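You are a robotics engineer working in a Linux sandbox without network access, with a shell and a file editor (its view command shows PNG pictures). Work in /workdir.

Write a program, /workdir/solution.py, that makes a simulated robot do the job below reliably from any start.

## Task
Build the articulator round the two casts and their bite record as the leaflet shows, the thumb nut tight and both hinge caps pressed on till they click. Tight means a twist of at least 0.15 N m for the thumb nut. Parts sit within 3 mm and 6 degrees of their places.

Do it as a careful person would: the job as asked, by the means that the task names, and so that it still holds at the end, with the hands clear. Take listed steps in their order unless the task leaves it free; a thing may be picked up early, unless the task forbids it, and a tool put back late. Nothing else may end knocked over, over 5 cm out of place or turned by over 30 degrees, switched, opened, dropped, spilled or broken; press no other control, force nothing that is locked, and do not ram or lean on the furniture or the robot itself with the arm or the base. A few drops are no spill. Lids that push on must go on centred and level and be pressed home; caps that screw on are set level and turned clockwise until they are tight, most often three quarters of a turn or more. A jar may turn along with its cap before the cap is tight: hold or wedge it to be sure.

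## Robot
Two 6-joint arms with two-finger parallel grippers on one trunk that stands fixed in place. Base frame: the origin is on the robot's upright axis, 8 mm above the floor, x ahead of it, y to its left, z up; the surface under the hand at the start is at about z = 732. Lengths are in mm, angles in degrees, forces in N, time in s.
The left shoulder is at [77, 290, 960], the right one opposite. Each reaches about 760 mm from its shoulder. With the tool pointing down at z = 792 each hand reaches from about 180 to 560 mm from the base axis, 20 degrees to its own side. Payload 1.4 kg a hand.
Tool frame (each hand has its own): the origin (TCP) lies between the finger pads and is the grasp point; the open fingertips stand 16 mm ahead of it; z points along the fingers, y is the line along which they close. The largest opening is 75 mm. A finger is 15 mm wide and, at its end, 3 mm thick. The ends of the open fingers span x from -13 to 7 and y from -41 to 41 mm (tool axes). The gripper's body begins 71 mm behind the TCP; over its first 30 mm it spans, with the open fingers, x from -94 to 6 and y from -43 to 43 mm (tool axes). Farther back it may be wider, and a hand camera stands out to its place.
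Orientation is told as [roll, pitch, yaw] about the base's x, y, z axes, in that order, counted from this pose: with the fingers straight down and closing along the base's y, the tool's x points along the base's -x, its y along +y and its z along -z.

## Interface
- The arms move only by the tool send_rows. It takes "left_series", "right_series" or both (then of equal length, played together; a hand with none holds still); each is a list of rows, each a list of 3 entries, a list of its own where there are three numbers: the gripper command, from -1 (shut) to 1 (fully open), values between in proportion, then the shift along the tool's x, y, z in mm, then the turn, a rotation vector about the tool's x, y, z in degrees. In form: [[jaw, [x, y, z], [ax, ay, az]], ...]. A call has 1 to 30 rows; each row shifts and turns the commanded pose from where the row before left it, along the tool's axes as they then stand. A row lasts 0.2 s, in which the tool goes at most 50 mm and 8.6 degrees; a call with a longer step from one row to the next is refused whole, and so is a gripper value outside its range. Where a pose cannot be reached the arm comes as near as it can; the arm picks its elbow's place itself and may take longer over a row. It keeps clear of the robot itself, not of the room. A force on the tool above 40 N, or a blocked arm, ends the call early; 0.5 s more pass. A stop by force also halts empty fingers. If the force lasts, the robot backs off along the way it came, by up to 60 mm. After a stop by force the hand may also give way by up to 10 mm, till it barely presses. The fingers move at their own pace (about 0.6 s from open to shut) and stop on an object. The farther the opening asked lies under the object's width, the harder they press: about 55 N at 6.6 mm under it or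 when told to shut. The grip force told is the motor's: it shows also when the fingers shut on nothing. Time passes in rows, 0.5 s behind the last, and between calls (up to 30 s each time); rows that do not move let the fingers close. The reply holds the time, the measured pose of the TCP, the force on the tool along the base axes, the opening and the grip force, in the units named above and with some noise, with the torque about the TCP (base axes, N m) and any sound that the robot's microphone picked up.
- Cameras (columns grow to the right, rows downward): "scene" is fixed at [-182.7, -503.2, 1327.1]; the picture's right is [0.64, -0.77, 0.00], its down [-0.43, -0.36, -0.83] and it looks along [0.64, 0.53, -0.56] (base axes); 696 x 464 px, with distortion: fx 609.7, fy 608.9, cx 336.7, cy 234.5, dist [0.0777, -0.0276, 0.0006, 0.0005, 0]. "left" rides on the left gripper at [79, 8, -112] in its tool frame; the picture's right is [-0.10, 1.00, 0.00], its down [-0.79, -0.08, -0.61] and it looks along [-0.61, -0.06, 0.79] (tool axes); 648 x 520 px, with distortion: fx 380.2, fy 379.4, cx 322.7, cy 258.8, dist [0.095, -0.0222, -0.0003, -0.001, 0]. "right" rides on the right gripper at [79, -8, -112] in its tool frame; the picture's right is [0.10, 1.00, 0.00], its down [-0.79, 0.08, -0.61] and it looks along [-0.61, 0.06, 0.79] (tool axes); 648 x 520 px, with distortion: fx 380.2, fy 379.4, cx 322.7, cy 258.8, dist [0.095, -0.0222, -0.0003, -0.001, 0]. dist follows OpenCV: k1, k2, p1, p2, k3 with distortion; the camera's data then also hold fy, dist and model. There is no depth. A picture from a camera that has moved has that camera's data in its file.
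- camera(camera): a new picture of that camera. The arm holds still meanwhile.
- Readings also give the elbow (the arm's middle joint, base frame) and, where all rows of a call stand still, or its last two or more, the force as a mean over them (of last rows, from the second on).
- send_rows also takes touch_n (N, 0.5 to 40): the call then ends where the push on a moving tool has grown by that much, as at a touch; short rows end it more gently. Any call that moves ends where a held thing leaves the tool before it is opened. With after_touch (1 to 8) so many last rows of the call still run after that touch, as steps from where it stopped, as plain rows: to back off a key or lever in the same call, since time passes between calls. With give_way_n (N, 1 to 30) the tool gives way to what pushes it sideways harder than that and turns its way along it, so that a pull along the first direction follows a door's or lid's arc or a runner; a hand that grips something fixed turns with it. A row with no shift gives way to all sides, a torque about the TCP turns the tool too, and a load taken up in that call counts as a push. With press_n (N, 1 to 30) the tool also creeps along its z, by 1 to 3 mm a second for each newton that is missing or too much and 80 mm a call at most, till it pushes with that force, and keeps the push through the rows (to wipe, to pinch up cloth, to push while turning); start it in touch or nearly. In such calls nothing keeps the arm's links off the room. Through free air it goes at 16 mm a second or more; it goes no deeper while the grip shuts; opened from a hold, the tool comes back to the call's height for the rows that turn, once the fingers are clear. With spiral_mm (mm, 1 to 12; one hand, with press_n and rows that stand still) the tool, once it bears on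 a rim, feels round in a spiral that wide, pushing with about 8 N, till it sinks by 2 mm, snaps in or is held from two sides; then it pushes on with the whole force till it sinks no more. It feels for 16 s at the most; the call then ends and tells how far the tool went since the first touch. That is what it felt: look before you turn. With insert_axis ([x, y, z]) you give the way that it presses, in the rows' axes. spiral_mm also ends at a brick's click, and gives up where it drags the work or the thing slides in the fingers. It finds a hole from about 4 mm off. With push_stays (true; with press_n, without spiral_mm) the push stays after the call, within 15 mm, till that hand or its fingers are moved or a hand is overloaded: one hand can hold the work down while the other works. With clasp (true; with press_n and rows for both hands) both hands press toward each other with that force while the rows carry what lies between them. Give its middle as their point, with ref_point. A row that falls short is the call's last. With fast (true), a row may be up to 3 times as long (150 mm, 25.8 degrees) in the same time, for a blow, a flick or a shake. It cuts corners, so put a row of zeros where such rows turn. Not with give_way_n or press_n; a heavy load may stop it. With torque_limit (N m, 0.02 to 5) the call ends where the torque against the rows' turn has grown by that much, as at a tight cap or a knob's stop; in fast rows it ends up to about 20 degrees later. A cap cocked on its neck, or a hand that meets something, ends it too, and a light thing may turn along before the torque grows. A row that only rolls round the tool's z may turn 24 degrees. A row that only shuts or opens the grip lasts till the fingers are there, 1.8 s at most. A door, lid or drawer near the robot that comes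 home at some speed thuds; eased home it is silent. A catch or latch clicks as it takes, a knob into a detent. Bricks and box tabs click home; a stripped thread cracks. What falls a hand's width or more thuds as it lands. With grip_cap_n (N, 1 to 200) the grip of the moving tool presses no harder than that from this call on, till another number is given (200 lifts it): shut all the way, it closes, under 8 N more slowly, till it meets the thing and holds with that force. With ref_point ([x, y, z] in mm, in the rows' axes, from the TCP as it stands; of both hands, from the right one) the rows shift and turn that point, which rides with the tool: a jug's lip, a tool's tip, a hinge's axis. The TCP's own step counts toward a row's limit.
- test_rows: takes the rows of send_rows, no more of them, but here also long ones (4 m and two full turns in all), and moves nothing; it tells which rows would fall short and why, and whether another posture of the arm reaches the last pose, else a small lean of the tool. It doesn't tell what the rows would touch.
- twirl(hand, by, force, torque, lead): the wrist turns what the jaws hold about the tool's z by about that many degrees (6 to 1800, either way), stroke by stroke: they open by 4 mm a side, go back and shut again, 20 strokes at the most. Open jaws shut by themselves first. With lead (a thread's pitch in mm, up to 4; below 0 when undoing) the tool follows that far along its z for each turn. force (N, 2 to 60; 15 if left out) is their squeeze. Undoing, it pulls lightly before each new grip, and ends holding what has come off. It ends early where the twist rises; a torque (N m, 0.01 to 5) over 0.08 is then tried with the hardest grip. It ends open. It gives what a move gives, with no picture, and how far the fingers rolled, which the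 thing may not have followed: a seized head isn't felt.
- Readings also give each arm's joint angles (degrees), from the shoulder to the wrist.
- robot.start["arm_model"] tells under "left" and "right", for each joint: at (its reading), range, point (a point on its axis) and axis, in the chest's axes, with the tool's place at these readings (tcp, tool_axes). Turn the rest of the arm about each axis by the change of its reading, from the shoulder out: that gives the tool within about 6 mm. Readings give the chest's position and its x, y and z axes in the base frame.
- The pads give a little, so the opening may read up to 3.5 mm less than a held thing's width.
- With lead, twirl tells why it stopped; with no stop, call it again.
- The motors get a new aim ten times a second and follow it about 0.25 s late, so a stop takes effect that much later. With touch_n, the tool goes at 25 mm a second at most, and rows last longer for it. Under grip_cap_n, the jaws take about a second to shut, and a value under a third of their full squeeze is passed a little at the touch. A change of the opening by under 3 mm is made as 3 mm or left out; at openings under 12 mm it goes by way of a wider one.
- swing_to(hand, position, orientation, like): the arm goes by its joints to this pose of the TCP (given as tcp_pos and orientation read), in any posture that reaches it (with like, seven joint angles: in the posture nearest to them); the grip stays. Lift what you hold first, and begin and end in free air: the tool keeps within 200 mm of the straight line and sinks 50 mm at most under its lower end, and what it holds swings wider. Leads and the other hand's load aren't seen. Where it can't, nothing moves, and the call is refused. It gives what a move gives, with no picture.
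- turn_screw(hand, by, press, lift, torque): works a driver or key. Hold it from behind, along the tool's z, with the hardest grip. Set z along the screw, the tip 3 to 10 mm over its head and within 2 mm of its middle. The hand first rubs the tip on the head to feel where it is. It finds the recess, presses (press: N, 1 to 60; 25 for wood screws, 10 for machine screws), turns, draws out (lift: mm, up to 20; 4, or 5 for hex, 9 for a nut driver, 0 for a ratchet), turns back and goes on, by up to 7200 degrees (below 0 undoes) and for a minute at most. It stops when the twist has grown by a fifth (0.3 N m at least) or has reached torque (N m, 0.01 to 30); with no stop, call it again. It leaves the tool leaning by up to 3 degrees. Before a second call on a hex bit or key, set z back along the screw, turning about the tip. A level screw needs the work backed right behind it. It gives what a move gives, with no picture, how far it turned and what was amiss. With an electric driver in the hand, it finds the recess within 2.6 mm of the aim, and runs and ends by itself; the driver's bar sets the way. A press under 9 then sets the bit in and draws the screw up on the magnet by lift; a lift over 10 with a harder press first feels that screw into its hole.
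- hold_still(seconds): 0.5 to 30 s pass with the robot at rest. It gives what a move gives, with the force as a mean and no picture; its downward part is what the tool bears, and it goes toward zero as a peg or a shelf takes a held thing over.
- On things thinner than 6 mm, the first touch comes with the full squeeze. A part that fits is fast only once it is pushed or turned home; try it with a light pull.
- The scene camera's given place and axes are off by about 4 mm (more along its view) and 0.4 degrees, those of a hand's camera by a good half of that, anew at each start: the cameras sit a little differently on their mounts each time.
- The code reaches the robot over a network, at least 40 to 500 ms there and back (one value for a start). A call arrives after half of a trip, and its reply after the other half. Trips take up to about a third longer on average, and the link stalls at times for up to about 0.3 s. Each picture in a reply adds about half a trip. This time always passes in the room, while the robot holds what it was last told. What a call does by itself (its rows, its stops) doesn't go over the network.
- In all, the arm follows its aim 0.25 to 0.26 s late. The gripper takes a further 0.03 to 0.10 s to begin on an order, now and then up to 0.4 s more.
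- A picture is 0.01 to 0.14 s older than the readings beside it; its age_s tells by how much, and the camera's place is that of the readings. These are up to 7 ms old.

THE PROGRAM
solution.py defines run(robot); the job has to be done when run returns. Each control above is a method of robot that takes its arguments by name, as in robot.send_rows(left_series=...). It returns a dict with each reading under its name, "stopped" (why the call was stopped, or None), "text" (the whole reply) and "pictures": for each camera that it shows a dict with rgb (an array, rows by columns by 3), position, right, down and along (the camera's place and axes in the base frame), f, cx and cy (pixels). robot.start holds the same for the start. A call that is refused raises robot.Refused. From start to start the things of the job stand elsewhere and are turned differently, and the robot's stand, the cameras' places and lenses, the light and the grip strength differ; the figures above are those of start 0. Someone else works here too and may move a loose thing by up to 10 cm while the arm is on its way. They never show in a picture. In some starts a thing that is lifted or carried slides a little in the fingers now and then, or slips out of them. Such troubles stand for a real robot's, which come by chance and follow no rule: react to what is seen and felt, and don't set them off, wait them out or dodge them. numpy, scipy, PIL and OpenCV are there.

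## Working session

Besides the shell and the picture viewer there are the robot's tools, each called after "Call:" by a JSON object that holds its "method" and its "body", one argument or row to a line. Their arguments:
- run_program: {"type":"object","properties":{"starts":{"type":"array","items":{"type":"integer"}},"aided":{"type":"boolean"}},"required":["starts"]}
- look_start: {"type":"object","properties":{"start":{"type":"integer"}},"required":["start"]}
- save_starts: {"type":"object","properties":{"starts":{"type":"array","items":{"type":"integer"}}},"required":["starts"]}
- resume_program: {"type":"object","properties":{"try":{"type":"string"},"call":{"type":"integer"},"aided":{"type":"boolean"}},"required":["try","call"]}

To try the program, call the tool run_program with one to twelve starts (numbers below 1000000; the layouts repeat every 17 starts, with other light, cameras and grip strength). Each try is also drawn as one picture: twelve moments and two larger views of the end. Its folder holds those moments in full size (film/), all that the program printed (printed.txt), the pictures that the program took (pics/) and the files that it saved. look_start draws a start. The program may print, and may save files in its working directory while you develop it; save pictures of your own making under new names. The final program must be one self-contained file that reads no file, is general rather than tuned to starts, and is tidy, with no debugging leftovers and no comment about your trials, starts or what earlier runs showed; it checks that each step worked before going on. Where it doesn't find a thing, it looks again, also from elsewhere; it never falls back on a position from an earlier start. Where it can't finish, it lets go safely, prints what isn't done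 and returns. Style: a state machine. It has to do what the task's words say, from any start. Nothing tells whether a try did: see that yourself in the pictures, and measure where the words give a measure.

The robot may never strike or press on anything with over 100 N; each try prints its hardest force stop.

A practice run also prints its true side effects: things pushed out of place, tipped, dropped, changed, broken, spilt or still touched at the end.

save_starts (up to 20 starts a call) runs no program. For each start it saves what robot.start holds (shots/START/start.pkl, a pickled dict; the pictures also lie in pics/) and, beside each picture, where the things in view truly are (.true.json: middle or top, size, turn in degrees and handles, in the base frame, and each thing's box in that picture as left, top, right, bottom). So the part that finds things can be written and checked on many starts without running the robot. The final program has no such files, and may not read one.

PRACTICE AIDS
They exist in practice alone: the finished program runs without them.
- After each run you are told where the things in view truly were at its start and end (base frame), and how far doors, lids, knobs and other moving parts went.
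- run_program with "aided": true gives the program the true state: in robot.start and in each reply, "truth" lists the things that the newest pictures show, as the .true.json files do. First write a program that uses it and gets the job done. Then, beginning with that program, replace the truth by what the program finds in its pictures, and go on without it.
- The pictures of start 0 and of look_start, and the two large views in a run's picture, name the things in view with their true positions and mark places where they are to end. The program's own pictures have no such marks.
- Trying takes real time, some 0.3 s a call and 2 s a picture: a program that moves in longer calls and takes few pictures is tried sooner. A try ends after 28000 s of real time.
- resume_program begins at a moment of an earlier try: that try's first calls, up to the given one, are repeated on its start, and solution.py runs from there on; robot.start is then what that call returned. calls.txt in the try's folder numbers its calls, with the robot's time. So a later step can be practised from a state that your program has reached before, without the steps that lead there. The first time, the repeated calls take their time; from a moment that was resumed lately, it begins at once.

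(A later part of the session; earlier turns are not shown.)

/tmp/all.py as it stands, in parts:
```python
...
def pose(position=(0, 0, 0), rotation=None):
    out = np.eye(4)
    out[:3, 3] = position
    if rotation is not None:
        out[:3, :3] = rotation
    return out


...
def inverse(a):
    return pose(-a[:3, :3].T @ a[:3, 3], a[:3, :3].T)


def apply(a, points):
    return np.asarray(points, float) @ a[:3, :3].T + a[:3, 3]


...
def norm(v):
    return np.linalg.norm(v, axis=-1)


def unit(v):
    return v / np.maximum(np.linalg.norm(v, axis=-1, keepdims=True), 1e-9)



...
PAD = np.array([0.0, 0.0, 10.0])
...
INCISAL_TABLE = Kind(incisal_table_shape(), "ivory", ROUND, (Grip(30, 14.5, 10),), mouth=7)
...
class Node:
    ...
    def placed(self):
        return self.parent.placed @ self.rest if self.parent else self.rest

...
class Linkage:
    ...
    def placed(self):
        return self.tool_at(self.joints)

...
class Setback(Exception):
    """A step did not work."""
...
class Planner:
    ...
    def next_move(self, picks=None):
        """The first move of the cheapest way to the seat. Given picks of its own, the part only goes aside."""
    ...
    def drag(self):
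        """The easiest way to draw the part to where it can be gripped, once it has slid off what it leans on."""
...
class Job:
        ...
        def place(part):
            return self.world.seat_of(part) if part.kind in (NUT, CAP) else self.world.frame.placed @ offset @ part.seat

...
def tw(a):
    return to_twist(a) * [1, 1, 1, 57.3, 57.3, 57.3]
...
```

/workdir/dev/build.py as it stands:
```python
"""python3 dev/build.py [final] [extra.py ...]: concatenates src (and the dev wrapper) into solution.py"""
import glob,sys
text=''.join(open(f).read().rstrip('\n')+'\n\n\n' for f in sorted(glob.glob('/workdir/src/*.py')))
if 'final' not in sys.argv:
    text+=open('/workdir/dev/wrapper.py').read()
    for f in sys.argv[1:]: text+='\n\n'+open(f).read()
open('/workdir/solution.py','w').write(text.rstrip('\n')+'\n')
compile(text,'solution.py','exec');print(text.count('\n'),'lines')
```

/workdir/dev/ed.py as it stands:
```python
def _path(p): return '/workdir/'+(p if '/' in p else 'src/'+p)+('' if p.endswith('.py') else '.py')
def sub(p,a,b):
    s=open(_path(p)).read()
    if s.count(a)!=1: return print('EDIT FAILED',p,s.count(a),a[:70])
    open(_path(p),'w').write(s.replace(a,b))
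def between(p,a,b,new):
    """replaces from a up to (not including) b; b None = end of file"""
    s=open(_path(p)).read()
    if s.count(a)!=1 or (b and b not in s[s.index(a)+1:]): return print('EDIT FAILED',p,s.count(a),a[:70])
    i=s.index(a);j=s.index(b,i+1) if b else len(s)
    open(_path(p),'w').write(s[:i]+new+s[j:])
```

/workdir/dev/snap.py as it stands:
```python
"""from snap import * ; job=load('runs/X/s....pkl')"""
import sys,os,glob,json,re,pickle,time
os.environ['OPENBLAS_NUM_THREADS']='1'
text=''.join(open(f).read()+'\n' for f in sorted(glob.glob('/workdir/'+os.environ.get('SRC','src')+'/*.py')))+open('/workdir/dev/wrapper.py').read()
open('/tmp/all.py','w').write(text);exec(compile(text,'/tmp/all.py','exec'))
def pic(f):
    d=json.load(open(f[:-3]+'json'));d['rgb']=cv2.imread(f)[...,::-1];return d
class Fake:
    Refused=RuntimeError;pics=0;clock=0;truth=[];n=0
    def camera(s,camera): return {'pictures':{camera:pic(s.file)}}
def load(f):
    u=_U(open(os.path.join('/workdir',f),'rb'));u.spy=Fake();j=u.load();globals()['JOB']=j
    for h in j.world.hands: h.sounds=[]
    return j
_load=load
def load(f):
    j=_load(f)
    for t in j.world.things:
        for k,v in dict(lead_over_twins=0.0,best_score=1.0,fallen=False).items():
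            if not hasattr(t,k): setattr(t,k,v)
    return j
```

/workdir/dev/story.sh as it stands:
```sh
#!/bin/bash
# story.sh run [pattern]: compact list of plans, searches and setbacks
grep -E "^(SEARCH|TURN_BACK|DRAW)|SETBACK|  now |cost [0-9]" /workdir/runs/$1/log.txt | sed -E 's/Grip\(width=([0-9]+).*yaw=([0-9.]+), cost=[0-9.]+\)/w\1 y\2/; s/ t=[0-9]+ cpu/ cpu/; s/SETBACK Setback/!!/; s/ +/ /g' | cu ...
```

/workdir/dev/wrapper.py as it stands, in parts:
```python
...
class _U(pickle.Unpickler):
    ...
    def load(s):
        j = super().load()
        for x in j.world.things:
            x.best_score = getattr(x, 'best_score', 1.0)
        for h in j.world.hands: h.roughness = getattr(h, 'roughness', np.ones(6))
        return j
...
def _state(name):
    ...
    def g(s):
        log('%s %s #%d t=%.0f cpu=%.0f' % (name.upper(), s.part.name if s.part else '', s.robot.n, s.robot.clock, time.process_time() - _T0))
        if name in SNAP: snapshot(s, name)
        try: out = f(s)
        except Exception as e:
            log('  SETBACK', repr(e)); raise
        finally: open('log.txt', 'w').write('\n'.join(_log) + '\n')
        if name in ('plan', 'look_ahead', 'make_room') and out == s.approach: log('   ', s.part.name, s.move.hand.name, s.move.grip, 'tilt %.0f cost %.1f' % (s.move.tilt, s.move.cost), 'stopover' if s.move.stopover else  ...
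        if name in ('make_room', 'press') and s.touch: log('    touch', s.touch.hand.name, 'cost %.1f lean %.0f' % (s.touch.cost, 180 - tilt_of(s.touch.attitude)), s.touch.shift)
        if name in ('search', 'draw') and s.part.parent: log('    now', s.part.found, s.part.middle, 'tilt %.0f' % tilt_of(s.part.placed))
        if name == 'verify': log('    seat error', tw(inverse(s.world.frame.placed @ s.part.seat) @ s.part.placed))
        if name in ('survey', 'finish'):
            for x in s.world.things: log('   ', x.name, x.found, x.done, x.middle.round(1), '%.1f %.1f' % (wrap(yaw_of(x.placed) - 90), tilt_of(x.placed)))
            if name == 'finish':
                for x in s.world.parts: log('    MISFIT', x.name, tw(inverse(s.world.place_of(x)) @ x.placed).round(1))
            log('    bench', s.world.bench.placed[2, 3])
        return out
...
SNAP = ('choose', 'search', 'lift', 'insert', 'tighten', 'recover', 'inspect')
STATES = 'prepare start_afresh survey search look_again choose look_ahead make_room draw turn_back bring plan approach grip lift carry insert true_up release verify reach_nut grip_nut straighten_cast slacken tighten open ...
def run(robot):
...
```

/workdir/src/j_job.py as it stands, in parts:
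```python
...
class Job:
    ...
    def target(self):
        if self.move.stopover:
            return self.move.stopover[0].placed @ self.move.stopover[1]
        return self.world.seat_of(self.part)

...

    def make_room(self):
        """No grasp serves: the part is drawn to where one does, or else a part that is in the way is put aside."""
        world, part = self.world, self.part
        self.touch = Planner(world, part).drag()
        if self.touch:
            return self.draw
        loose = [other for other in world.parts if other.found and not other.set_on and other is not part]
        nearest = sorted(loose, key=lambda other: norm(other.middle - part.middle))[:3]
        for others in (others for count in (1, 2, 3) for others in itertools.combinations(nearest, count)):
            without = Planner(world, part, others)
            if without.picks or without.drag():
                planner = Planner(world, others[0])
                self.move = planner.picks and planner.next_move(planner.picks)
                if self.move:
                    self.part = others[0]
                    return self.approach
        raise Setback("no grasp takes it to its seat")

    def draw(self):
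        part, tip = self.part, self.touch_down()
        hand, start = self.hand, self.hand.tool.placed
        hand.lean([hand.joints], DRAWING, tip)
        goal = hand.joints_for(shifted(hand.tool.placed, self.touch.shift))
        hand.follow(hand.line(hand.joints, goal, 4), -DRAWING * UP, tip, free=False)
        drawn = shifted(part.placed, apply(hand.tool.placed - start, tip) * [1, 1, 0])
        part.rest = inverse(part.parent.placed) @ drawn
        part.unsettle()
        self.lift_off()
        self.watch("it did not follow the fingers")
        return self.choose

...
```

```bash
cd /workdir && cat > /tmp/e.py <<'E'
from ed import *
between('src/j_job.py','    def make_room(self):','    def draw(self):','''    def make_room(self):
        """No grasp serves: the part is drawn to where one does. For the top-heavy table, that is the last resort."""
        self.touch = Planner(self.world, self.part).drag()
        wary = self.part.kind is INCISAL_TABLE and self.visits["make_room", self.part] <= 3
        return self.draw if self.touch and not wary else self.clear_away

    def clear_away(self):
        """A part that is in the way is put aside."""
        world, part = self.world, self.part
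        loose = [other for other in world.parts if other.found and not other.set_on and other is not part]
        nearest = sorted(loose, key=lambda other: norm(other.middle - part.middle))[:3]
        for others in (others for count in (1, 2, 3) for others in itertools.combinations(nearest, count)):
            without = Planner(world, part, others)
            if without.picks or (not self.touch and without.drag()):
                planner = Planner(world, others[0])
                self.move = planner.picks and planner.next_move(planner.picks)
                if self.move:
                    self.part = others[0]
                    return self.approach
        if not self.touch:
            raise Setback("no grasp takes it to its seat")
        return self.draw

''')
sub('dev/wrapper.py',"look_ahead make_room draw","look_ahead make_room clear_away draw")
sub('dev/wrapper.py',"('plan', 'look_ahead', 'make_room')","('plan', 'look_ahead', 'clear_away')")
E
dev/py /tmp/e.py; cat > /tmp/t.py <<'E'
from snap import *
for f in ('runs/058_start5014/s0042_choose.pkl','runs/054_start1002/s0042_choose.pkl','runs/042_start1070/s0081_choose.pkl'):
    j=load(f);w=j.world;p=w.named['incisal table'];print(f,p.middle)
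    for k in range(4):
        j.part=p;s=j.plan
        while s not in (j.approach,j.draw):
            j.visits[s.__name__,j.part]+=1; s=s()
        print('  ',s.__name__,j.part.name,*((j.move.hand.name,j.move.tilt,round(j.move.cost,1),j.part.middle,j.target[:3,3]) if s==j.approach else ()))
        if j.part is p: break
        j.part.rest=j.move.stopover[1]
E
dev/py /tmp/t.py; cat dev/res.sh
```

```text
runs/058_start5014/s0042_choose.pkl [681.03 -45.98 746.78]
   approach bite record left 36 9.2 [565.29  -7.97 741.32] [ 418.39 -139.25  735.86]
   approach incisal table right 51 11.1 [681.03 -45.98 746.78] [ 404.76 -259.2   746.24]
runs/054_start1002/s0042_choose.pkl [676.9  -54.   741.02]
   approach bite record left 36 9.1 [561.59 -15.22 735.56] [ 413.98 -145.92  730.1 ]
   approach incisal table right 51 10.5 [676.9  -54.   741.02] [ 399.75 -265.8   740.56]
runs/042_start1070/s0081_choose.pkl [679.05 -59.82 746.21]
   approach bite record left 36 9.2 [563.34 -20.4  740.75] [ 414.48 -149.16  735.31]
   approach incisal table right 54 12.3 [679.05 -59.82 746.21] [ 399.36 -268.66  745.67]
#!/bin/bash
# res.sh run snapshot [extra.py] : build for a resume
(echo "RESUME='/workdir/runs/$1/$2.pkl'"; [ -n "$3" ] && cat $3) > /tmp/r.py; python3 /workdir/dev/build.py /tmp/r.py
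```

```bash
cd /workdir && awk 'length>130{print FILENAME": "FNR" "length}' src/* ; cp -r src bak/src_p && python3 dev/build.py
```

```text
2882 lines
```

Call:
{"method": "run_program", "body": {
  "starts": [5014,5031],
  "aided": true
}}

```text
start 5014: the program ran to its end; ended at 2142 s after 972 calls; force stops 0; side effects: none; picture: runs/059_start5014/film.png
truly, at the start (base frame, mm): incisal table middle [678.0, -54.0, 749.0], turned 15.0 degrees; mounting plate middle [590.0, -162.0, 748.0], turned -48.0 degrees; yellow lower cast middle [504.0, -100.0, 758.0], turned 129.0 degrees; bite record middle [563.0, -16.0, 744.0], turned 45.0 degrees; green upper cast middle [646.0, -224.0, 769.0], turned -129.0 degrees; fork post middle [393.0, -525.0, 805.0], turned -126.0 degrees; fork post middle [334.0, -606.0, 805.0], turned -126.0 degrees; articulator arm middle [298.0, -416.0, 745.0], turned -121.0 degrees; incisal pin middle [363.0, -567.0, 801.0], turned -126.0 degrees; hinge cap middle [431.0, -633.0, 746.0], turned 174.0 degrees; hinge cap middle [202.0, -519.0, 746.0], turned 32.0 degrees; thumb nut middle [191.0, -672.0, 745.0], turned -29.0 degrees; disinfectant spray bottle trigger middle [138.0, -855.0, 1089.0], turned to -0.0 degrees (shut 0.0, open 20.0); disinfectant spray bottle middle [118.0, -879.0, 1021.0], turned -131.0 degrees; post stand middle [364.0, -566.0, 753.0], turned -126.0 degrees; articulator frame middle [450.0, -307.0, 752.0], turned -131.0 degrees
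truly, at the end (base frame, mm): incisal table middle [404.0, -266.0, 759.0], turned -13.0 degrees; mounting plate middle [457.0, -312.0, 758.0], turned -132.0 degrees; yellow lower cast middle [456.0, -312.0, 781.0], turned -133.0 degrees; bite record middle [454.0, -309.0, 802.0], turned -133.0 degrees; green upper cast middle [457.0, -311.0, 834.0], turned -131.0 degrees; fork post middle [536.0, -308.0, 803.0], turned -131.0 degrees; fork post middle [464.0, -391.0, 803.0], turned -131.0 degrees; articulator arm middle [450.0, -305.0, 846.0], turned -131.0 degrees; incisal pin middle [404.0, -266.0, 821.0], turned -78.0 degrees; hinge cap middle [464.0, -391.0, 861.0], turned -88.0 degrees; hinge cap middle [536.0, -308.0, 861.0], turned 125.0 degrees; thumb nut middle [457.0, -311.0, 859.0], turned 66.0 degrees; articulator frame middle [450.0, -306.0, 752.0], turned -131.0 degrees; post stand middle [363.0, -565.0, 753.0], turned -126.0 degrees; articulator leaflet middle [640.0, -470.0, 871.0], turned -131.0 degrees
truly, parts that move: disinfectant spray bottle trigger turns from 0 (shut) to 20 (open) degrees: -0 at the start, -0 to -0 on the way, -0 at the end
the thumb nut stands against a twist of 0.48 N m
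the left cap has clicked
the right cap has clicked
calls 972 pics 202 clock 2142 cpu 187

start 5031: the program ran to its end; ended at 1644 s after 892 calls; force stops 0; side effects: none; picture: runs/059_start5031/film.png
truly, at the start (base frame, mm): incisal table middle [678.0, -54.0, 743.0], turned 15.0 degrees; mounting plate middle [590.0, -162.0, 742.0], turned -48.0 degrees; yellow lower cast middle [504.0, -100.0, 752.0], turned 129.0 degrees; bite record middle [563.0, -16.0, 738.0], turned 45.0 degrees; green upper cast middle [646.0, -224.0, 762.0], turned -129.0 degrees; fork post middle [393.0, -525.0, 799.0], turned -126.0 degrees; fork post middle [334.0, -606.0, 799.0], turned -126.0 degrees; articulator arm middle [298.0, -416.0, 738.0], turned -121.0 degrees; incisal pin middle [363.0, -567.0, 794.0], turned -126.0 degrees; hinge cap middle [431.0, -633.0, 740.0], turned 174.0 degrees; hinge cap middle [202.0, -519.0, 740.0], turned 32.0 degrees; thumb nut middle [191.0, -672.0, 739.0], turned -29.0 degrees; disinfectant spray bottle trigger middle [138.0, -855.0, 1082.0], turned to -0.0 degrees (shut 0.0, open 20.0); disinfectant spray bottle middle [118.0, -879.0, 1015.0], turned -131.0 degrees; post stand middle [364.0, -566.0, 747.0], turned -126.0 degrees
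truly, at the end (base frame, mm): incisal table middle [403.0, -266.0, 753.0], turned -34.0 degrees; mounting plate middle [457.0, -312.0, 752.0], turned -131.0 degrees; yellow lower cast middle [456.0, -312.0, 775.0], turned -132.0 degrees; bite record middle [453.0, -311.0, 796.0], turned -131.0 degrees; green upper cast middle [456.0, -312.0, 828.0], turned -132.0 degrees; fork post middle [536.0, -308.0, 797.0], turned -131.0 degrees; fork post middle [464.0, -391.0, 797.0], turned -131.0 degrees; articulator arm middle [449.0, -306.0, 840.0], turned -132.0 degrees; incisal pin middle [403.0, -266.0, 814.0], turned -60.0 degrees; hinge cap middle [536.0, -308.0, 855.0], turned -161.0 degrees; hinge cap middle [464.0, -391.0, 855.0], turned 112.0 degrees; thumb nut middle [456.0, -313.0, 853.0], turned 80.0 degrees; articulator frame middle [450.0, -307.0, 746.0], turned -131.0 degrees; post stand middle [363.0, -565.0, 747.0], turned -126.0 degrees; articulator leaflet middle [640.0, -470.0, 865.0], turned -131.0 degrees
truly, parts that move: disinfectant spray bottle trigger turns from 0 (shut) to 20 (open) degrees: -0 at the start, -0 to -0 on the way, -0 at the end
verify, thumb nut: it does not sit right
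the thumb nut stands against a twist of 0.61 N m
the left cap has clicked
the right cap has clicked
calls 892 pics 182 clock 1644 cpu 173
```

```bash
cd /workdir; python3 dev/near.py 059 | cut -c1-300; bash dev/story.sh 059_start5014; bash dev/story.sh 059_start5031; grep -n -B32 "it does not sit right" runs/059_start5031/log.txt | cut -c1-210; sed -n '/^LIFT left cap #611/,/^TRUE_UP\|^RELEASE/p' runs/058_start5012/log.txt | grep -v "creep" | cut -c1-220
```

```text
059_start5014 INSERT bite record #230 7 looks
059_start5031 
SEARCH left post #81 cpu=26| now True [ 388.42 -526.23 800.54] tilt 0|SEARCH thumb nut #88 cpu=29| now True [ 183.48 -676.27 742.35] tilt 0| incisal table right w30 y0.0 tilt 49 cost 10.9 | mounting plate right w54 y0.0 tilt 24 cost 1.0 | lower cast right w57 y90 tilt 0 cost 2.0 | bite record right w48 y270 tilt 36 cost 8.5 stopover| bite record right w59 y0.0 tilt 24 cost 2.0 | upper cast right w58 y0.0 tilt 44 cost 3.7 | left post right w18 y0.0 tilt 12 cost 0.4 | right post right w18 y0.0 tilt 24 cost 1.1 | arm right w26 y0.0 tilt 0 cost 0.1 | thumb nut right w24 y0.0 tilt 44 cost 3.4 | left cap right w27 y0.0 tilt 12 cost 0.5 | touch right cost 0.2 lean 22 [0. 0. 0.]| right cap right w27 y0.0 tilt 0 cost 2.0 | touch right cost 0.0 lean 10 [0. 0. 0.]| incisal pin right w18 y0.0 tilt 12 cost 0.8 |
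 incisal table right w30 y0.0 tilt 49 cost 12.0 | mounting plate right w54 y0.0 tilt 24 cost 1.0 |SEARCH thumb nut #130 cpu=27| now True [ 181.7 -675.35 737.04] tilt 0| lower cast right w57 y90 tilt 0 cost 2.0 | bite record right w48 y270 tilt 36 cost 8.5 stopover| bite record right w59 y0.0 tilt 24 cost 2.1 | upper cast right w58 y0.0 tilt 44 cost 3.6 | left post right w18 y0.0 tilt 12 cost 0.3 | right post right w18 y0.0 tilt 24 cost 1.2 | arm right w26 y0.0 tilt 0 cost 0.1 | thumb nut right w24 y0.0 tilt 49 cost 4.1 | !!('it does not sit right')| thumb nut right w24 y0.0 tilt 0 cost 0.8 | left cap right w27 y0.0 tilt 0 cost 2.5 | touch right cost 0.2 lean 22 [0. 0. 0.]| right cap right w27 y0.0 tilt 0 cost 0.1 | touch right cost 0.0 lean 10 [0. 0. 0.]| incisal pin right w18 y0.0 tilt 24 cost 0.6 |
731-    creep #430 [ 0.3 -1.9 -2.5 -0.2 -0.4 -0.2] -> [-0.9 -0.5 -2.1  0.1 -0.2  0.1] dq [ 0.24  0.25 -0.   -0.47  0.56 -0.  ] F [-1.3 -0.7  0. ] push 0.0 h 4.92
732-    creep #431 [-0.9 -0.5 -2.5  0.1 -0.2  0.1] -> [ 6.4 -1.   7.1  0.  -1.4  0.1] dq [-0.01  0.53  1.28 -0.6  -0.11  0.  ] F [-1.4  0.2  2.1] push 2.5 h -4.69
733-  look #433 p98 r 1.2s llea 83/22, lcas 93/46, brec 78/55, ucas 55/55, rpos 84/80, aarm 75/69, tnut 79/62
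734-      surprise thumb nut [ 0.29  0.27 -0.04  0.12 -0.24 -0.  ]
735-      to target [-5.63 -3.37 -4.28 -0.73  0.78 -0.31]
736-TRUE_UP thumb nut #433 t=831 cpu=81
737-    creep #434 [ 6.4 -1.1  2.   0.   0.   0. ] -> [ 1.2  0.3  1.5  0.2 -0.1  0.2] dq [ 0.01  1.07 -1.33  0.36  0.48  0.02] F [-1.  -0.2 -0.3] push 0.0 h -3.75
738-  look #435 p99 r 1.2s llea 82/21, lcas 87/37, brec 83/54, ucas 53/55, rpos 83/78, aarm 76/68, tnut 80/57
739-      surprise thumb nut [ 0.24  0.26 -0.04  0.11 -0.15 -0.  ]
740-      to target [-0.71 -1.66 -4.   -0.88  0.6  -0.64]
741-    creep #436 [1.5 0.8 2.  0.  0.  0. ] -> [-0.3  0.8  0.6  0.   0.5 -0. ] dq [ 0.01  0.03 -0.01 -0.58 -0.17  0.01] F [ 0.3 -0.8 -1.5] push 0.0 h -2.47
742-  look #437 p100 r 1.2s llea 80/22, lcas 97/31, brec 83/55, ucas 55/54, rpos 84/75, aarm 76/69, tnut 84/62
743-      surprise thumb nut [ 0.17  0.14 -0.05  0.01 -0.08 -0.  ]
744-      to target [ 0.73 -0.37 -2.54 -0.53  0.15 -0.6 ]
745-RELEASE thumb nut #437 t=838 cpu=84
746-    jaws #438 (40.0,) 39.80 0.0 F [ 0.  -1.4 -1.1]
747-    follow #439 r 6 [ 438. -316.  893.] q [ -5.  -0. 138.  -8.  83.  -7.] err [ 0.05 -0.04 -0.09 -0.7   0.04 -0.  ] load [ 0.31  0.11 -0.02 -0.55  0.17  0.27] fr [0.36 0.97 0.83 1.07 0.78 0.43]
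748-VERIFY thumb nut #439 t=843 cpu=84
749-  look #440 p101 r 1.5s llea 81/32, !ucas 40/53, rpos 88/46, aarm 76/78, tnut 92/92
750-      surprise thumb nut [-9.34 -8.85  1.09  2.39 -1.61 -0.08]
751-      NUT [-8.6 -8.3 -1.4  1.9 -1.5 -0.6] [-0.4 -0.  -0.2  0.1  0.4  0.3] [-0.6  0.1  0.1  0.   0.3  0.2] [-0.2 -0.2 -0.1 -0.  -0.   0.2]
752-    jaws #441 (75.0,) 74.80 0.1 F [ 0.2 -0.4 -0.8]
753-    follow #442 r 10 [ 358. -272.  969.] q [ 11. -10. 119.  44. 108.  32.] err [-0.17 -0.59  0.43 -0.57 -0.43 -0.66] load [ 0.41  0.43 -0.26 -0.24  0.41  0.64] fr [0.38 0.8  0.93 1.   0.83 0.57]
754-  look #443 p102 r 1.1s ffra 81/35, llea 69/73, ssta 96/36, mpla 88/42, lcas 98/47, brec 92/35, ucas 66/68, lpos 81/57, rpos 85/84, aarm 80/85, tnut 89/91, lcap 99/100
755-      surprise frame [-0.06 -0.1  -0.31  0.09  0.06 -0.2 ]
756-      surprise thumb nut [ 0.16 -1.78 -0.21 -0.11  0.2  -0.2 ]
757-      NUT [-8.5 -9.8 -1.3  1.7 -1.3 -0.6] [ 0.1  0.6 -0.1  0.1  0.3 -0.1] [ 0.1  0.5  0.3 -0.1  0.4  0.4] [ 0.7  0.3 -0.  -0.1  0.   0.2]
758-    follow #444 r 13 [ 356. -351.  968.] q [-15.  -9. 118.  44.  70. -36.] err [-0.1   0.2  -0.08 -0.24  0.23  0.17] load [ 0.46  0.37 -0.23 -0.15  0.28  0.54] fr [0.37 0.83 0.94 0.99 0.86 0.59]
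759-  look #445 p103 r 0.8s ffra 85/26, llea 72/28, itab 97/74, mpla 91/50, lcas 94/62, brec 91/50, !ucas 43/52, lpos 80/27, rpos 86/85, aarm 74/85, tnut 91/100
760-      surprise frame [-0.12  0.32  0.11  0.03 -0.02  0.06]
761-      surprise thumb nut [-1.38  0.11  0.95 -0.39  0.34  0.06]
762-      NUT [-9.8 -9.9 -0.5  1.3 -1.  -0.6] [ 0.1  0.7  0.   0.2  0.3 -0.1] [ 0.1  0.6  0.3 -0.1  0.4  0.3] [ 0.7  0.4  0.  -0.2  0.   0.4]
763:  SETBACK Setback('it does not sit right')
LIFT left cap #611 t=1089 cpu=115
    follow #612 r 5 [ 591. -267.  787.] q [ -4.  68.  41.  66.  51. -91.] err [ 0.01 -0.42  0.16 -0.1  -0.02  0.09] load [ 0.14 -0.14 -0.84  0.71 -0.05  0.11] fr [0.22 1.78 0.87 0.64 0.78 0.58]
  look #613 p131 r 0.7s ffra 65/36, llea 95/38, ssta 88/52, itab 91/68, lcas 85/45, brec 64/28, aarm 95/23, lcap 76/81, ipin 94/52
      surprise frame [  8.68 -11.91   0.03  -0.01  -0.4   -1.06]
      surprise left cap [ 0.62  0.43  1.12  0.47 -0.57  0.  ]
      to target [ 118.23 -342.68  -86.03    0.57   -0.49   47.01]
CARRY left cap #613 t=1092 cpu=116
BRING left cap #613 t=1092 cpu=116
    follow #614 r 12 [ 529. -268.  950.] q [ -5.  44.  49.  83.  51. -92.] err [ 0.16 -0.59  0.47  0.17  0.03 -0.06] load [ 0.09  0.19 -1.1   0.61 -0.05  0.13] fr [0.24 1.51 0.92 0.61 0.78 0.57]
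    follow #615 r 18 [482.  86. 951.] q [43. 41. 58. 40. 89.  3.] err [ 0.2   0.01 -0.25 -0.09 -0.03 -0.04] load [-0.02  0.18 -0.96  0.66 -0.03  0.15] fr [0.21 1.58 1.02 0.79 0.78 0.58]
    follow #616 r 4 [478.  83. 896.] q [43. 42. 69. 30. 89.  3.] err [ 0.09  0.12  0.3   0.53 -0.08 -0.02] load [-0.02  0.14 -1.13  0.37 -0.03  0.15] fr [0.21 1.57 0.97 0.86 0.78 0.58]
  look #617 p132 r 0.9s llea 65/21, !lpos 43/40, aarm 52/34, !tnut 24/21, lcap 75/81
      surprise left cap [-0.01 -0.05 -0.07 -0.5   0.43 -0.  ]
      to target [ 2.58 -2.86 24.63 -0.37  0.36 -0.67]
INSERT left cap #617 t=1104 cpu=118
    follow #618 r 3 [478.  85. 883.] q [43. 41. 73. 25. 88.  3.] err [-0.08 -0.06  0.61 -0.67 -0.2  -0.03] load [ 0.01  0.16 -1.46  0.74  0.04  0.16] fr [0.22 1.56 0.89 0.78 0.77 0.58]
  look #619 p133 r 0.9s aarm 55/45, tnut 85/78, lcap 79/79
      surprise left cap [ 0.01  0.04 -0.03 -0.07  0.08  0.  ]
      to target [ 1.74 -4.19  8.24 -0.01 -0.02  0.04]
  look #622 p134 r 0.8s lpos 67/22, aarm 72/42, tnut 85/57, lcap 78/81
      surprise left cap [ 0.03  0.04 -0.03 -0.    0.08  0.  ]
      to target [-0.45  2.65 14.14  0.86  0.06  0.28]
  look #637 p135 r 1.1s aarm 70/45, tnut 82/71, lcap 80/81
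      surprise left cap [ 0.03  0.05 -0.    0.03  0.06  0.  ]
      to target [ 2.84  0.5   7.17  0.67 -0.52  0.44]
    follow #638 l 10 [ 398.  206. 1023.] q [ 11.   3.  94.  59.  70. -34.] err [ 0.07  0.32 -0.28 -0.2   0.3  -0.03] load [-0.35 -0.    0.16 -0.4  -0.44 -0.3 ] fr [0.4  0.82 0.86 0.67 0.64 0.71]
  look #639 p136 l 1.7s ffra 89/38, llea 92/49, ssta 97/72, itab 90/46, lcas 95/63, brec 89/48, ucas 64/49, lpos 76/82, rpos 94/22, aarm 88/62, tnut 92/100, lcap 87/52, rcap 99/100, ipin 66/85
      surprise frame [-4.42  4.15 -1.03  0.19  0.44  0.51]
      surprise left cap [-2.04  2.68 -0.61  0.36  0.31  0.09]
      to target [ 4.18 -0.87  7.98  0.84 -0.66  0.03]
    follow #640 l 10 [ 318.  400. 1019.] q [-20. -13. 108.  60.  90.   0.] err [ 0.17  0.28 -0.5   0.11 -0.07  0.08] load [-0.44 -0.16  0.43 -0.4  -0.4  -0.35] fr [0.42 0.73 0.93 0.67 0.65 0.7 ]
  look #657 p137 r 1.3s lpos 59/21, aarm 73/47, tnut 81/74, lcap 88/70
      surprise left cap [ 0.65  0.81 -0.66  0.86  0.02  0.  ]
      to target [ 4.26 -5.32  6.85  0.76  0.08 -0.9 ]
  look #660 p138 r 0.8s lpos 77/30, aarm 79/44, tnut 89/60, lcap 83/70
      surprise left cap [-0.05 -0.05  0.07  0.01 -0.1   0.  ]
      to target [-0.02 -1.07 11.86  0.25 -0.2  -0.45]
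  look #670 p139 r 1.0s lpos 74/20, aarm 74/42, tnut 88/76, lcap 88/70
      surprise left cap [ 0.07  0.09 -0.03  0.07  0.02  0.  ]
      to target [ 0.98  0.77  0.98  0.24  0.01 -0.34]
TRUE_UP left cap #670 t=1196 cpu=126
```

```bash
cd /workdir && sed -n '/^BRING thumb nut/,/^TRUE_UP/p' runs/059_start5031/log.txt | head -42 | cut -c1-200; cat dev/mont.py; ls runs/059_start5031/v04[1-4]*
```

```text
BRING thumb nut #418 t=802 cpu=78
    follow #419 r 3 [ 184. -668.  814.] q [-59.  22. 129.  -3. 129.  43.] err [ 0.13 -0.01 -0.19  0.28  0.15  0.17] load [ 0.09 -0.17  0.06 -0.56 -0.04  0.09] fr [0.25 1.17 0.65 0.8  0.9  0.42]
    follow #420 r 19 [ 353. -318.  897.] q [ -8. -19. 149.   5.  80.  -9.] err [-0.76 -0.32  0.17 -0.07 -0.72 -0.3 ] load [ 0.51  0.01 -0.03 -0.52  0.35  0.25] fr [0.39 0.76 0.76 0.87 0.83 0.42]
    follow #421 r 6 [ 433. -314.  889.] q [ -4.  -1. 140.  -9.  83.  -7.] err [ 0.28  0.02  0.4   0.25  0.32 -0.03] load [ 0.35  0.   -0.25 -0.66  0.17  0.27] fr [0.35 0.94 0.79 0.92 0.79 0.43]
  look #422 p96 r 1.2s llea 80/28, !ucas 47/56, rpos 82/49, aarm 76/92, tnut 87/80
      surprise thumb nut [ 0.46  0.52 -0.09  0.08 -0.08  0.  ]
      to target [-1.21 -0.69 25.61 -0.4  -0.15 -0.11]
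INSERT thumb nut #422 t=813 cpu=79
    follow #423 r 3 [ 435. -313.  879.] q [ -5.   1. 141. -13.  82.  -7.] err [ 0.06 -0.07 -0.33  0.51 -0.07  0.03] load [ 0.33  0.04 -0.07 -0.93  0.2   0.27] fr [0.36 0.96 0.82 0.99 0.79 0.43]
    creep #424 [-0.4 -1.9 -1.2  0.  -0.1 -0.2] -> [-0.3 -0.3 -1.  -0.  -0.1 -0. ] dq [-0.24  0.03 -0.01  0.02 -0.02 -0.06] F [-0.6  0.8 -0.4]
  look #425 p97 r 1.0s llea 78/25, brec 93/27, ucas 52/56, rpos 80/57, aarm 79/91, tnut 86/82
      surprise thumb nut [ 0.32  0.33 -0.07  0.05 -0.05  0.  ]
      to target [-0.04  1.7  16.05  0.3  -0.26  0.12]
    creep #426 [-0.4 -1.4 -1.1 -0.1 -0.1 -0.1] -> [-0.6  0.2 -1.1  0.2 -0.   0.2] dq [ 0.13  0.06 -0.02 -0.1   0.61  0.04] F [ 0.4 -0.2 -1.4]
    creep #427 [-1.4  0.2 -5.   0.2  0.4  0.2] -> [ 0.   0.1 -0.   0.2 -0.4  0.2] dq [0.06 0.77 0.   0.01 0.01 0.02] F [-0.3 -0.2 -0.7] push 0.0 h 11.02
    creep #428 [ 0.   0.1 -2.5  0.2 -0.4  0.2] -> [ 0.2 -0.7  0.8  0.2 -0.2  0.1] dq [ 0.15  0.48  0.65 -1.33  0.    0.  ] F [ 1.6  0.  -0.5] push 0.0 h 7.77
    creep #429 [ 0.2 -0.7 -2.5  0.2 -0.2  0.1] -> [ 0.3 -1.9 -0.  -0.2 -0.4 -0.2] dq [-0.33  0.51  0.02 -0.31 -0.69 -0.03] F [-0.9 -1.1  0.1] push 0.0 h 5.29
    creep #430 [ 0.3 -1.9 -2.5 -0.2 -0.4 -0.2] -> [-0.9 -0.5 -2.1  0.1 -0.2  0.1] dq [ 0.24  0.25 -0.   -0.47  0.56 -0.  ] F [-1.3 -0.7  0. ] push 0.0 h 4.92
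    creep #431 [-0.9 -0.5 -2.5  0.1 -0.2  0.1] -> [ 6.4 -1.   7.1  0.  -1.4  0.1] dq [-0.01  0.53  1.28 -0.6  -0.11  0.  ] F [-1.4  0.2  2.1] push 2.5 h -4.69
  look #433 p98 r 1.2s llea 83/22, lcas 93/46, brec 78/55, ucas 55/55, rpos 84/80, aarm 75/69, tnut 79/62
      surprise thumb nut [ 0.29  0.27 -0.04  0.12 -0.24 -0.  ]
      to target [-5.63 -3.37 -4.28 -0.73  0.78 -0.31]
TRUE_UP thumb nut #433 t=831 cpu=81
BRING thumb nut #459 t=886 cpu=93
  look #461 p108 r 0.9s ffra 91/38, itab 95/37, mpla 79/26, lcas 92/39, brec 95/34, ucas 90/53, lpos 74/37, rpos 83/86, aarm 66/75, tnut 85/84
      surprise frame [-0.05 -0.   -0.39  0.03 -0.03  0.06]
      surprise thumb nut [ 0.01  0.03 -0.06  0.01  0.06 -0.  ]
      to target [-2.29  1.27 27.71  0.21 -0.07 -0.18]
INSERT thumb nut #461 t=888 cpu=94
    creep #462 [  1.5  -2.5 -12.7  -0.1  -0.3   0.2] -> [ 0.8  0.8 -0.2  0.9  0.   0.2] dq [-0.03  0.35  2.33 -2.97  1.18  0.07] F [-2.5 -0.4 -0.6]
  look #463 p109 r 0.9s ffra 85/39, itab 95/37, mpla 78/28, lcas 95/39, brec 94/35, ucas 93/51, lpos 87/21, rpos 84/87, aarm 72/70, tnut 80/84
      surprise frame [ 0.08  0.3   0.    0.05 -0.06  0.01]
      surprise thumb nut [-0.    0.01 -0.03 -0.01  0.02 -0.  ]
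      to target [ 0.52 -0.85 14.98 -0.49 -0.84 -0.18]
    creep #464 [ 0.8  1.   0.   0.9 -0.1  0.2] -> [-0.  -0.1  0.2  0.6  0.1  0.2] dq [-0.05 -0.15  0.13 -0.34 -0.49  0.05] F [-1.3  0.1 -1.1]
    creep #465 [-0.8 -0.1 -3.7  0.6  0.6  0.2] -> [ 0.9 -0.1  2.4  0.6 -0.4  0.2] dq [-0.02  1.03 -0.03  0.08  0.1  -0.06] F [-2.  -0.4 -1.4] push 0.0 h 8.63
    creep #466 [ 0.9 -0.1 -2.5  0.6 -0.4  0.2] -> [-0.4 -0.1 -2.1  0.6 -0.1  0.2] dq [-0.08  0.03  0.   -0.37 -0.03  0.01] F [-0.3 -0.4 -0.8] push 0.0 h 8.19
    creep #467 [-0.4 -0.1 -2.5  0.6 -0.1  0.2] -> [-0.9 -0.1  0.1  0.6  0.1  0.2] dq [ 0.07  0.03  0.55 -0.73  0.08  0.04] F [0.8 0.3 2.1] push 2.5 h 5.60
    creep #468 [-0.9 -0.1 -2.5  0.6  0.1  0.2] -> [-0.5 -0.1 -2.4  0.6 -0.   0.2] dq [ 0.07  0.03 -0.02  0.14  0.01 -0.02] F [-3.7  0.8 -0.6] push 0.0 h 5.48
    creep #469 [-0.5 -0.1 -2.5  0.6 -0.   0.2] -> [-1.3 -0.4 -2.1  0.6 -0.   0.1] dq [ 0.05  0.22 -0.3   0.06 -0.02  0.03] F [-0.7  0.2  4.2] push 2.5 h 5.10
    creep #470 [-1.3 -0.4 -2.5  0.6 -0.   0.1] -> [-1.   0.2 -2.2  0.4  0.1  0.3] dq [-0.39 -0.31  0.44 -0.38 -0.27 -0.05] F [ 1.6 -1.   6.9] push 5.0 h 4.84
  look #472 p110 r 1.2s ffra 86/39, itab 90/42, mpla 87/27, lcas 93/42, brec 95/35, ucas 89/56, lpos 82/24, rpos 85/87, aarm 70/68, tnut 86/84
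import sys,cv2,numpy as np,glob,os
# usage: mont.py out cols scale [flip] [crop=x0,y0,x1,y1] files...
out=sys.argv[1];cols=int(sys.argv[2]);sc=float(sys.argv[3]);a=sys.argv[4:]
flip='flip' in a;crop=[x for x in a if x.startswith('crop=')];fs=[x for x in a if x!='flip' and not x.startswith('crop=')]
ims=[]
for f in fs:
    im=cv2.imread(f)
    if crop:
        x0,y0,x1,y1=map(int,crop[0][5:].split(','));im=im[y0:y1,x0:x1]
    if flip: im=im[::-1,::-1]
    if os.environ.get('G'): im=(255*(im/255.)**float(os.environ['G'])).astype(np.uint8)
    im=cv2.resize(im,None,fx=sc,fy=sc,interpolation=cv2.INTER_CUBIC if sc>1 else cv2.INTER_AREA)
    if ims and im.shape!=ims[0].shape: im=cv2.resize(im,ims[0].shape[1::-1])
    cv2.putText(im,os.path.basename(f)[:-4],(3,14),0,0.5,(0,255,255),1);ims.append(im)
while len(ims)%cols: ims.append(ims[0]*0)
cv2.imwrite(out,np.vstack([np.hstack(ims[i:i+cols]) for i in range(0,len(ims),cols)]))
runs/059_start5031/v0418.jpg
runs/059_start5031/v0422.jpg
runs/059_start5031/v0425.jpg
runs/059_start5031/v0433.jpg
runs/059_start5031/v0435.jpg
runs/059_start5031/v0437.jpg
runs/059_start5031/v0440.jpg
runs/059_start5031/v0443.jpg
runs/059_start5031/v0445.jpg
runs/059_start5031/v0448.jpg
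```

```bash
cd /workdir && python3 dev/mont.py /tmp/m.png 3 1.3 crop=310,330,670,640 runs/059_start5031/v04{22,25,33,35,37,40}.jpg
```

```text
(no output)
```

View /tmp/m.png

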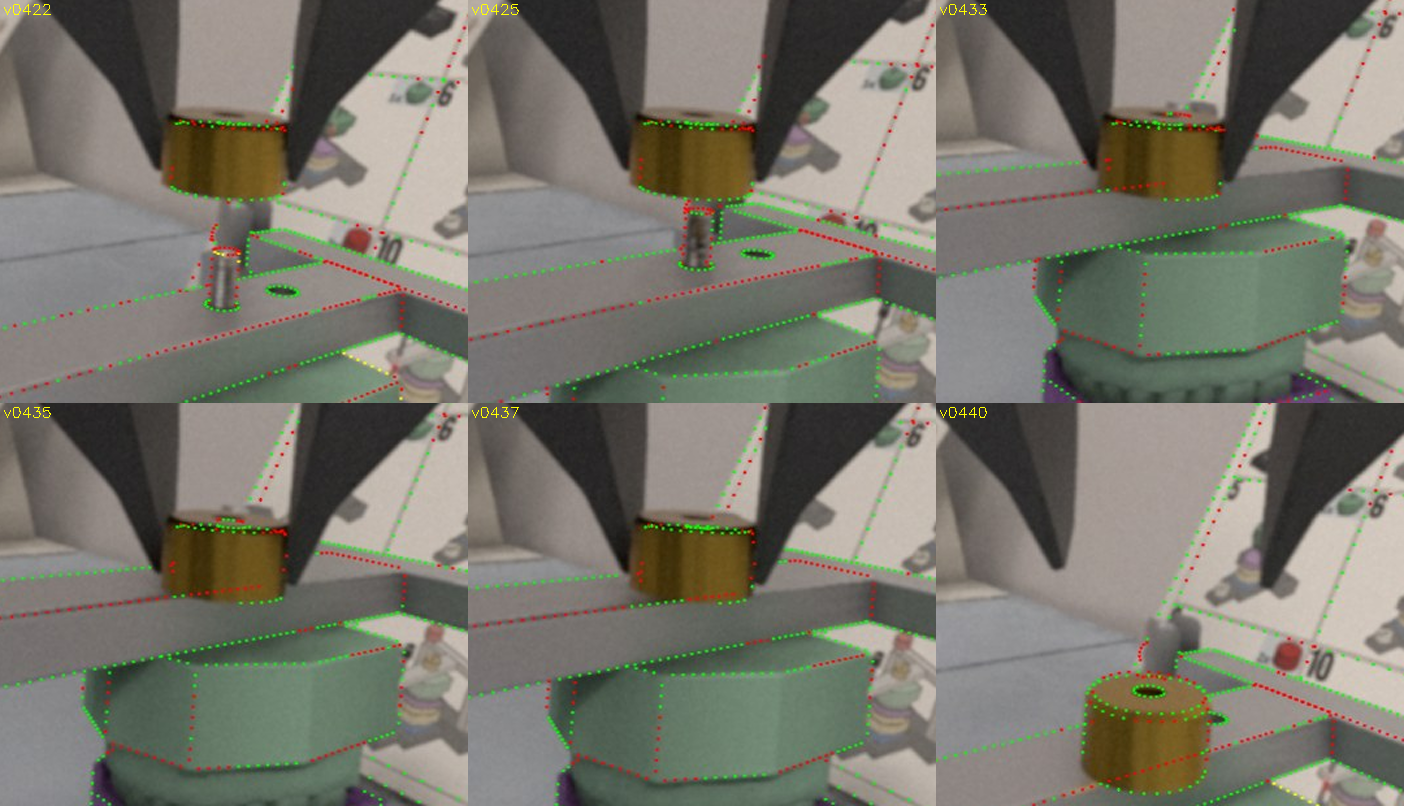

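```bash
cd /workdir && sed -n '/^APPROACH thumb nut/,/^BRING/p' runs/059_start5031/log.txt | head -24 | cut -c1-200; cat > /tmp/t.py <<'E'
from snap import *
rows=[]
for run in sorted(glob.glob('/workdir/runs/05[3-9]*')):
    for f in sorted(glob.glob(run+'/s*_insert.pkl')):
        j=load(f);p=j.part;h=j.hand
        slide=tw(pose(-PAD)@p.rest@j.move.place@pose(PAD))
        ray=unit(apply(inverse(h.camera.rest),j.lead));dip=h.camera.placed[2,:3]@ray
        along=slide[:3]@(h.camera.rest[:3,:3]@ray)
        if abs(along)>3 or dip>-0.36: print(f[14:-11],p.name,j.move.tilt,'dip %.2f along %.1f'%(dip,along),slide.round(0),'stop' if j.move.stopover else '')
E
dev/py /tmp/t.py
```

```text
APPROACH thumb nut #401 t=768 cpu=77
    jaws #402 (40.0,) 38.80 0.1 F [ 1.7 -0.3  0.2]
    follow #403 r 6 [ 401. -317.  883.] q [-7. 26. 94. 60. 89. 32.] err [-0.13 -0.15  0.08 -0.07 -0.02 -0.  ] load [-0.12  0.04 -0.35  0.11 -0.15  0.1 ] fr [0.26 1.25 0.84 0.67 0.81 0.52]
    follow #404 r 18 [ 171. -616.  870.] q [-56.   3. 137.  10. 130.  46.] err [-0.04  0.44 -0.77  0.34 -0.33  0.15] load [-0.1  -0.2  -0.35 -0.08  0.03  0.01] fr [0.26 0.91 0.85 0.89 0.84 0.49]
    follow #405 r 8 [ 190. -675.  783.] q [-59.  29. 130. -12. 128.  43.] err [-0.13 -0.24 -0.51 -0.   -0.37 -0.15] load [-0.03 -0.07 -0.07 -0.08  0.15  0.1 ] fr [0.24 1.12 0.65 0.91 0.82 0.47]
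  look #406 p93 r 0.1s tnut 76/100
      surprise thumb nut [-2.53 -1.87  4.51 -0.9  -0.14 -0.08]
GRIP thumb nut #406 t=782 cpu=77
    creep #407 [-5.2  2.2 -1.  -0.4  0.5 -0.2] -> [-0.6  0.6 -0.1  0.   0.3 -0.2] dq [-0.38 -0.28  1.53 -1.98  0.22 -0.76] F [ 0.9  0.2 -1.6]
    follow #408 r 4 [ 183. -670.  756.] q [-59.  33. 131. -18. 129.  43.] err [-0.01 -0.06 -0.12  0.38  0.18  0.22] load [ 0.01 -0.04 -0.1  -0.12  0.23  0.09] fr [0.22 1.14 0.59 0.92 0.84 0.42]
  look #409 p94 r 0.1s tnut 75/100
      surprise thumb nut [ 1.25 -1.61  1.75 -0.34 -0.11 -0.02]
    creep #410 [ 2.1 -0.4 -5.  -0.2 -0.2  0.3] -> [-0.1  1.2 -1.1  0.   0.6  0.1] dq [-0.2   0.97 -0.01 -1.49 -0.72 -0.04] F [-0.3  1.   0.5]
    creep #411 [-0.1  1.2 -1.1  0.   0.6  0.1] -> [ 0.8  1.3 -0.7  0.2  0.2  0.3] dq [ 0.3   0.2   0.02 -0.11  0.6  -0.03] F [-1.2  1.1  1. ]
    creep #412 [ 0.8  1.3 -0.7  0.2  0.2  0.3] -> [ 0.5  0.4 -0.1 -0.1  0.3  0.1] dq [-0.08 -0.07  0.01  0.33 -0.42  0.02] F [-1.1  0.5  0.7]
    creep #413 [ 0.5  0.4 -0.1 -0.1  0.3  0.1] -> [ 0.5  0.5 -0.2 -0.1  0.3  0.1] dq [-0.01  0.   -0.01 -0.02 -0.01  0.02] F [-0.5  0.1  0.4]
    creep #414 [ 0.5  0.5 -0.2 -0.1  0.3  0.1] -> [ 0.4  0.6 -0.3 -0.1  0.3  0.1] dq [-0.02  0.   -0.    0.02  0.03  0.  ] F [-1.7  0.   1.2]
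    creep #415 [ 0.4  0.6 -0.3 -0.1  0.3  0.1] -> [ 0.4  0.5 -0.2 -0.1  0.3  0.1] dq [-0.02 -0.02 -0.02  0.06 -0.07 -0.04] F [0.2 0.4 0.2]
    jaws #416 (0, 35) 23.80 33.6 F [-0.4 -0.1 -0.1]
LIFT thumb nut #416 t=800 cpu=77
    follow #417 r 5 [ 183. -667.  773.] q [-59.  29. 131. -13. 129.  43.] err [ 0.12  0.33 -0.31  0.82  0.11  0.18] load [ 0.09 -0.17  0.   -0.4  -0.04  0.09] fr [0.25 1.19 0.6  0.84 0.9  0.42]
  look #418 p95 r 0.2s tnut 83/80
      surprise thumb nut [ 7.41  7.35 -1.15 -1.73  0.87  0.  ]
      to target [  32.44 -460.67  -92.04   -0.11    2.76 -119.89]
053_start4002/s0699 left cap 49 dip -0.12 along 1.6 [-1.  0.  1.  0.  6. -0.] 
053_start4006/s0690 left cap 49 dip -0.11 along 1.8 [-1.  0.  2.  0.  6. -0.] stop
054_start1002/s0079 incisal table 44 dip -0.30 along 1.8 [-10.   0.  -4.  -0.  -0.   0.] 
054_start1002/s0188 incisal table 44 dip -0.27 along 2.9 [-11.   0.  -3.   0.   1.  -0.] 
054_start1002/s0301 incisal table 44 dip -0.29 along 3.2 [-11.   0.  -2.   0.   3.  -0.] stop
054_start1002/s0740 thumb nut 44 dip -0.34 along -2.5 [ 0.  0. -3.  0. -3. -0.] 
054_start1015/s0766 right cap 49 dip -0.23 along 0.0 [-2.  0. -1.  0.  2. -0.] 
054_start1045/s0781 left cap 44 dip -0.28 along -1.1 [ 1. -0. -1.  0.  1. -0.] 
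054_start1045/s0835 right cap 49 dip -0.24 along -0.1 [ 1. -0.  0.  0. -0. -0.] 
054_start4000/s0768 left cap 44 dip -0.31 along -0.1 [-1.  0. -0.  0. -1. -0.] 
054_start4002/s0649 left cap 49 dip -0.21 along 2.9 [-1. -0.  3.  0.  6. -0.] stop
054_start4002/s0686 left cap 44 dip -0.31 along 0.3 [-1. -0. -0. -0. -1.  0.] 
054_start4005/s0354 arm 44 dip -0.33 along 0.4 [-1.  0. -0. -0. -1. -0.] 
054_start50/s0339 arm 49 dip -0.22 along -0.2 [-2. -0. -1.  0.  0. -0.] 
054_start50/s0386 thumb nut 49 dip -0.24 along 0.6 [ 0.  0.  1.  0. -3. -0.] 
054_start50/s0911 right cap 51 dip -0.14 along 0.4 [-2.  0. -0.  0.  4. -0.] 
054_start59/s0423 thumb nut 49 dip -0.26 along 0.0 [ 1.  0.  1. -0. -2.  0.] 
054_start59/s0807 left cap 44 dip -0.33 along -0.1 [ 0.  0.  0.  0. -1. -0.] 
056_start59/s1064 right cap 49 dip -0.24 along -0.2 [ 1. -0.  0.  0. -1. -0.] 
057_start5000/s0744 right cap 44 dip -0.32 along -0.2 [-0.  0. -0.  0. -0. -0.] 
057_start5001/s0336 arm 44 dip -0.33 along -1.2 [ 0. -0. -1. -0.  1.  0.] 
057_start5001/s0866 right cap 44 dip -0.33 along 0.1 [ 1. -0.  1.  0. -0. -0.] 
057_start5002/s0058 incisal table 44 dip -0.30 along -0.0 [-3. -0. -1. -0.  1.  0.] 
057_start5002/s0749 left cap 49 dip -0.22 along -0.2 [-1.  0. -0.  0. -0. -0.] 
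057_start5002/s0818 right cap 44 dip -0.30 along -0.9 [ 0.  0. -1. -0.  1.  0.] 
057_start5003/s0755 left cap 44 dip -0.30 along 0.7 [-2.  0. -0. -0. -1.  0.] 
057_start5005/s0053 incisal table 0 dip -0.86 along 3.3 [-1.  0.  3.  0. -1. -0.] 
057_start5005/s0118 lower cast 24 dip -0.78 along 9.5 [11.  0. 14.  1. -8.  2.] stop
057_start5005/s0732 left cap 44 dip -0.34 along -0.5 [ 1. -0.  0.  0. -1. -0.] 
057_start5005/s0794 right cap 49 dip -0.24 along 0.5 [-1. -0. -0.  0. -1. -0.] 
057_start5006/s0386 thumb nut 49 dip -0.24 along -0.2 [ 0.  0. -0. -0. -1.  0.] 
057_start5006/s0755 left cap 44 dip -0.32 along 0.3 [ 0.  0.  0.  0. -0. -0.] 
057_start5006/s0812 right cap 49 dip -0.12 along 2.2 [-0. -0.  2.  0.  7. -0.] 
057_start5008/s0367 arm 44 dip -0.32 along -0.1 [ 1.  0.  0.  0.  0. -0.] 
057_start5009/s0682 left cap 49 dip -0.22 along -0.1 [ 2.  0.  1. -0. -0.  0.] stop
058_start5010/s0722 right cap 49 dip -0.21 along -0.1 [-2. -0. -1.  0. -0. -0.] 
058_start5011/s0657 left cap 44 dip -0.33 along -0.5 [ 2. -0.  0.  0. -0. -0.] 
058_start5012/s0216 left post 36 dip -0.68 along 5.4 [12. -1.  6.  4.  7.  5.] 
058_start5014/s0146 incisal table 90 dip -0.32 along 3.2 [ 0.  0.  4. -0.  4. -1.] stop
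058_start5014/s0522 thumb nut -24 dip -1.00 along -3.5 [ 1. -0. -4. -1. -6. -0.] 
058_start5015/s0758 right cap 44 dip -0.32 along -0.1 [ 1. -0.  0.  0. -0. -0.] 
058_start5016/s0265 left post 36 dip -0.77 along 16.6 [12. -0. 18.  0. -1.  0.] 
058_start5016/s0350 arm 44 dip -0.34 along -0.6 [-1.  0. -1.  0. -1. -0.] 
058_start5016/s0725 right cap 49 dip -0.23 along 0.2 [-1.  0. -0. -0. -0.  0.] 
058_start5019/s0056 incisal table 44 dip -0.34 along -0.1 [ 1. -0.  0.  0.  1. -0.] 
058_start5019/s0662 left cap 49 dip -0.23 along -0.1 [-0.  0. -0.  0. -0. -0.] 
058_start5019/s0732 right cap 44 dip -0.33 along -0.8 [ 4.  0.  1. -0.  1.  0.] 
059_start5014/s0122 incisal table 49 dip -0.21 along 0.4 [-0.  0.  0. -0.  3.  0.] 
059_start5014/s0503 thumb nut 44 dip -0.34 along -0.6 [-1.  0. -2.  1. -4. -1.] 
059_start5031/s0067 incisal table 49 dip -0.22 along 1.2 [-4.  0. -1. -0.  2.  0.] 
059_start5031/s0341 right post 24 dip -0.82 along 19.0 [10.  0. 21. -0.  1.  1.] 
059_start5031/s0422 thumb nut 49 dip -0.19 along 11.0 [-6.  0.  9.  0.  1. -0.] 
```

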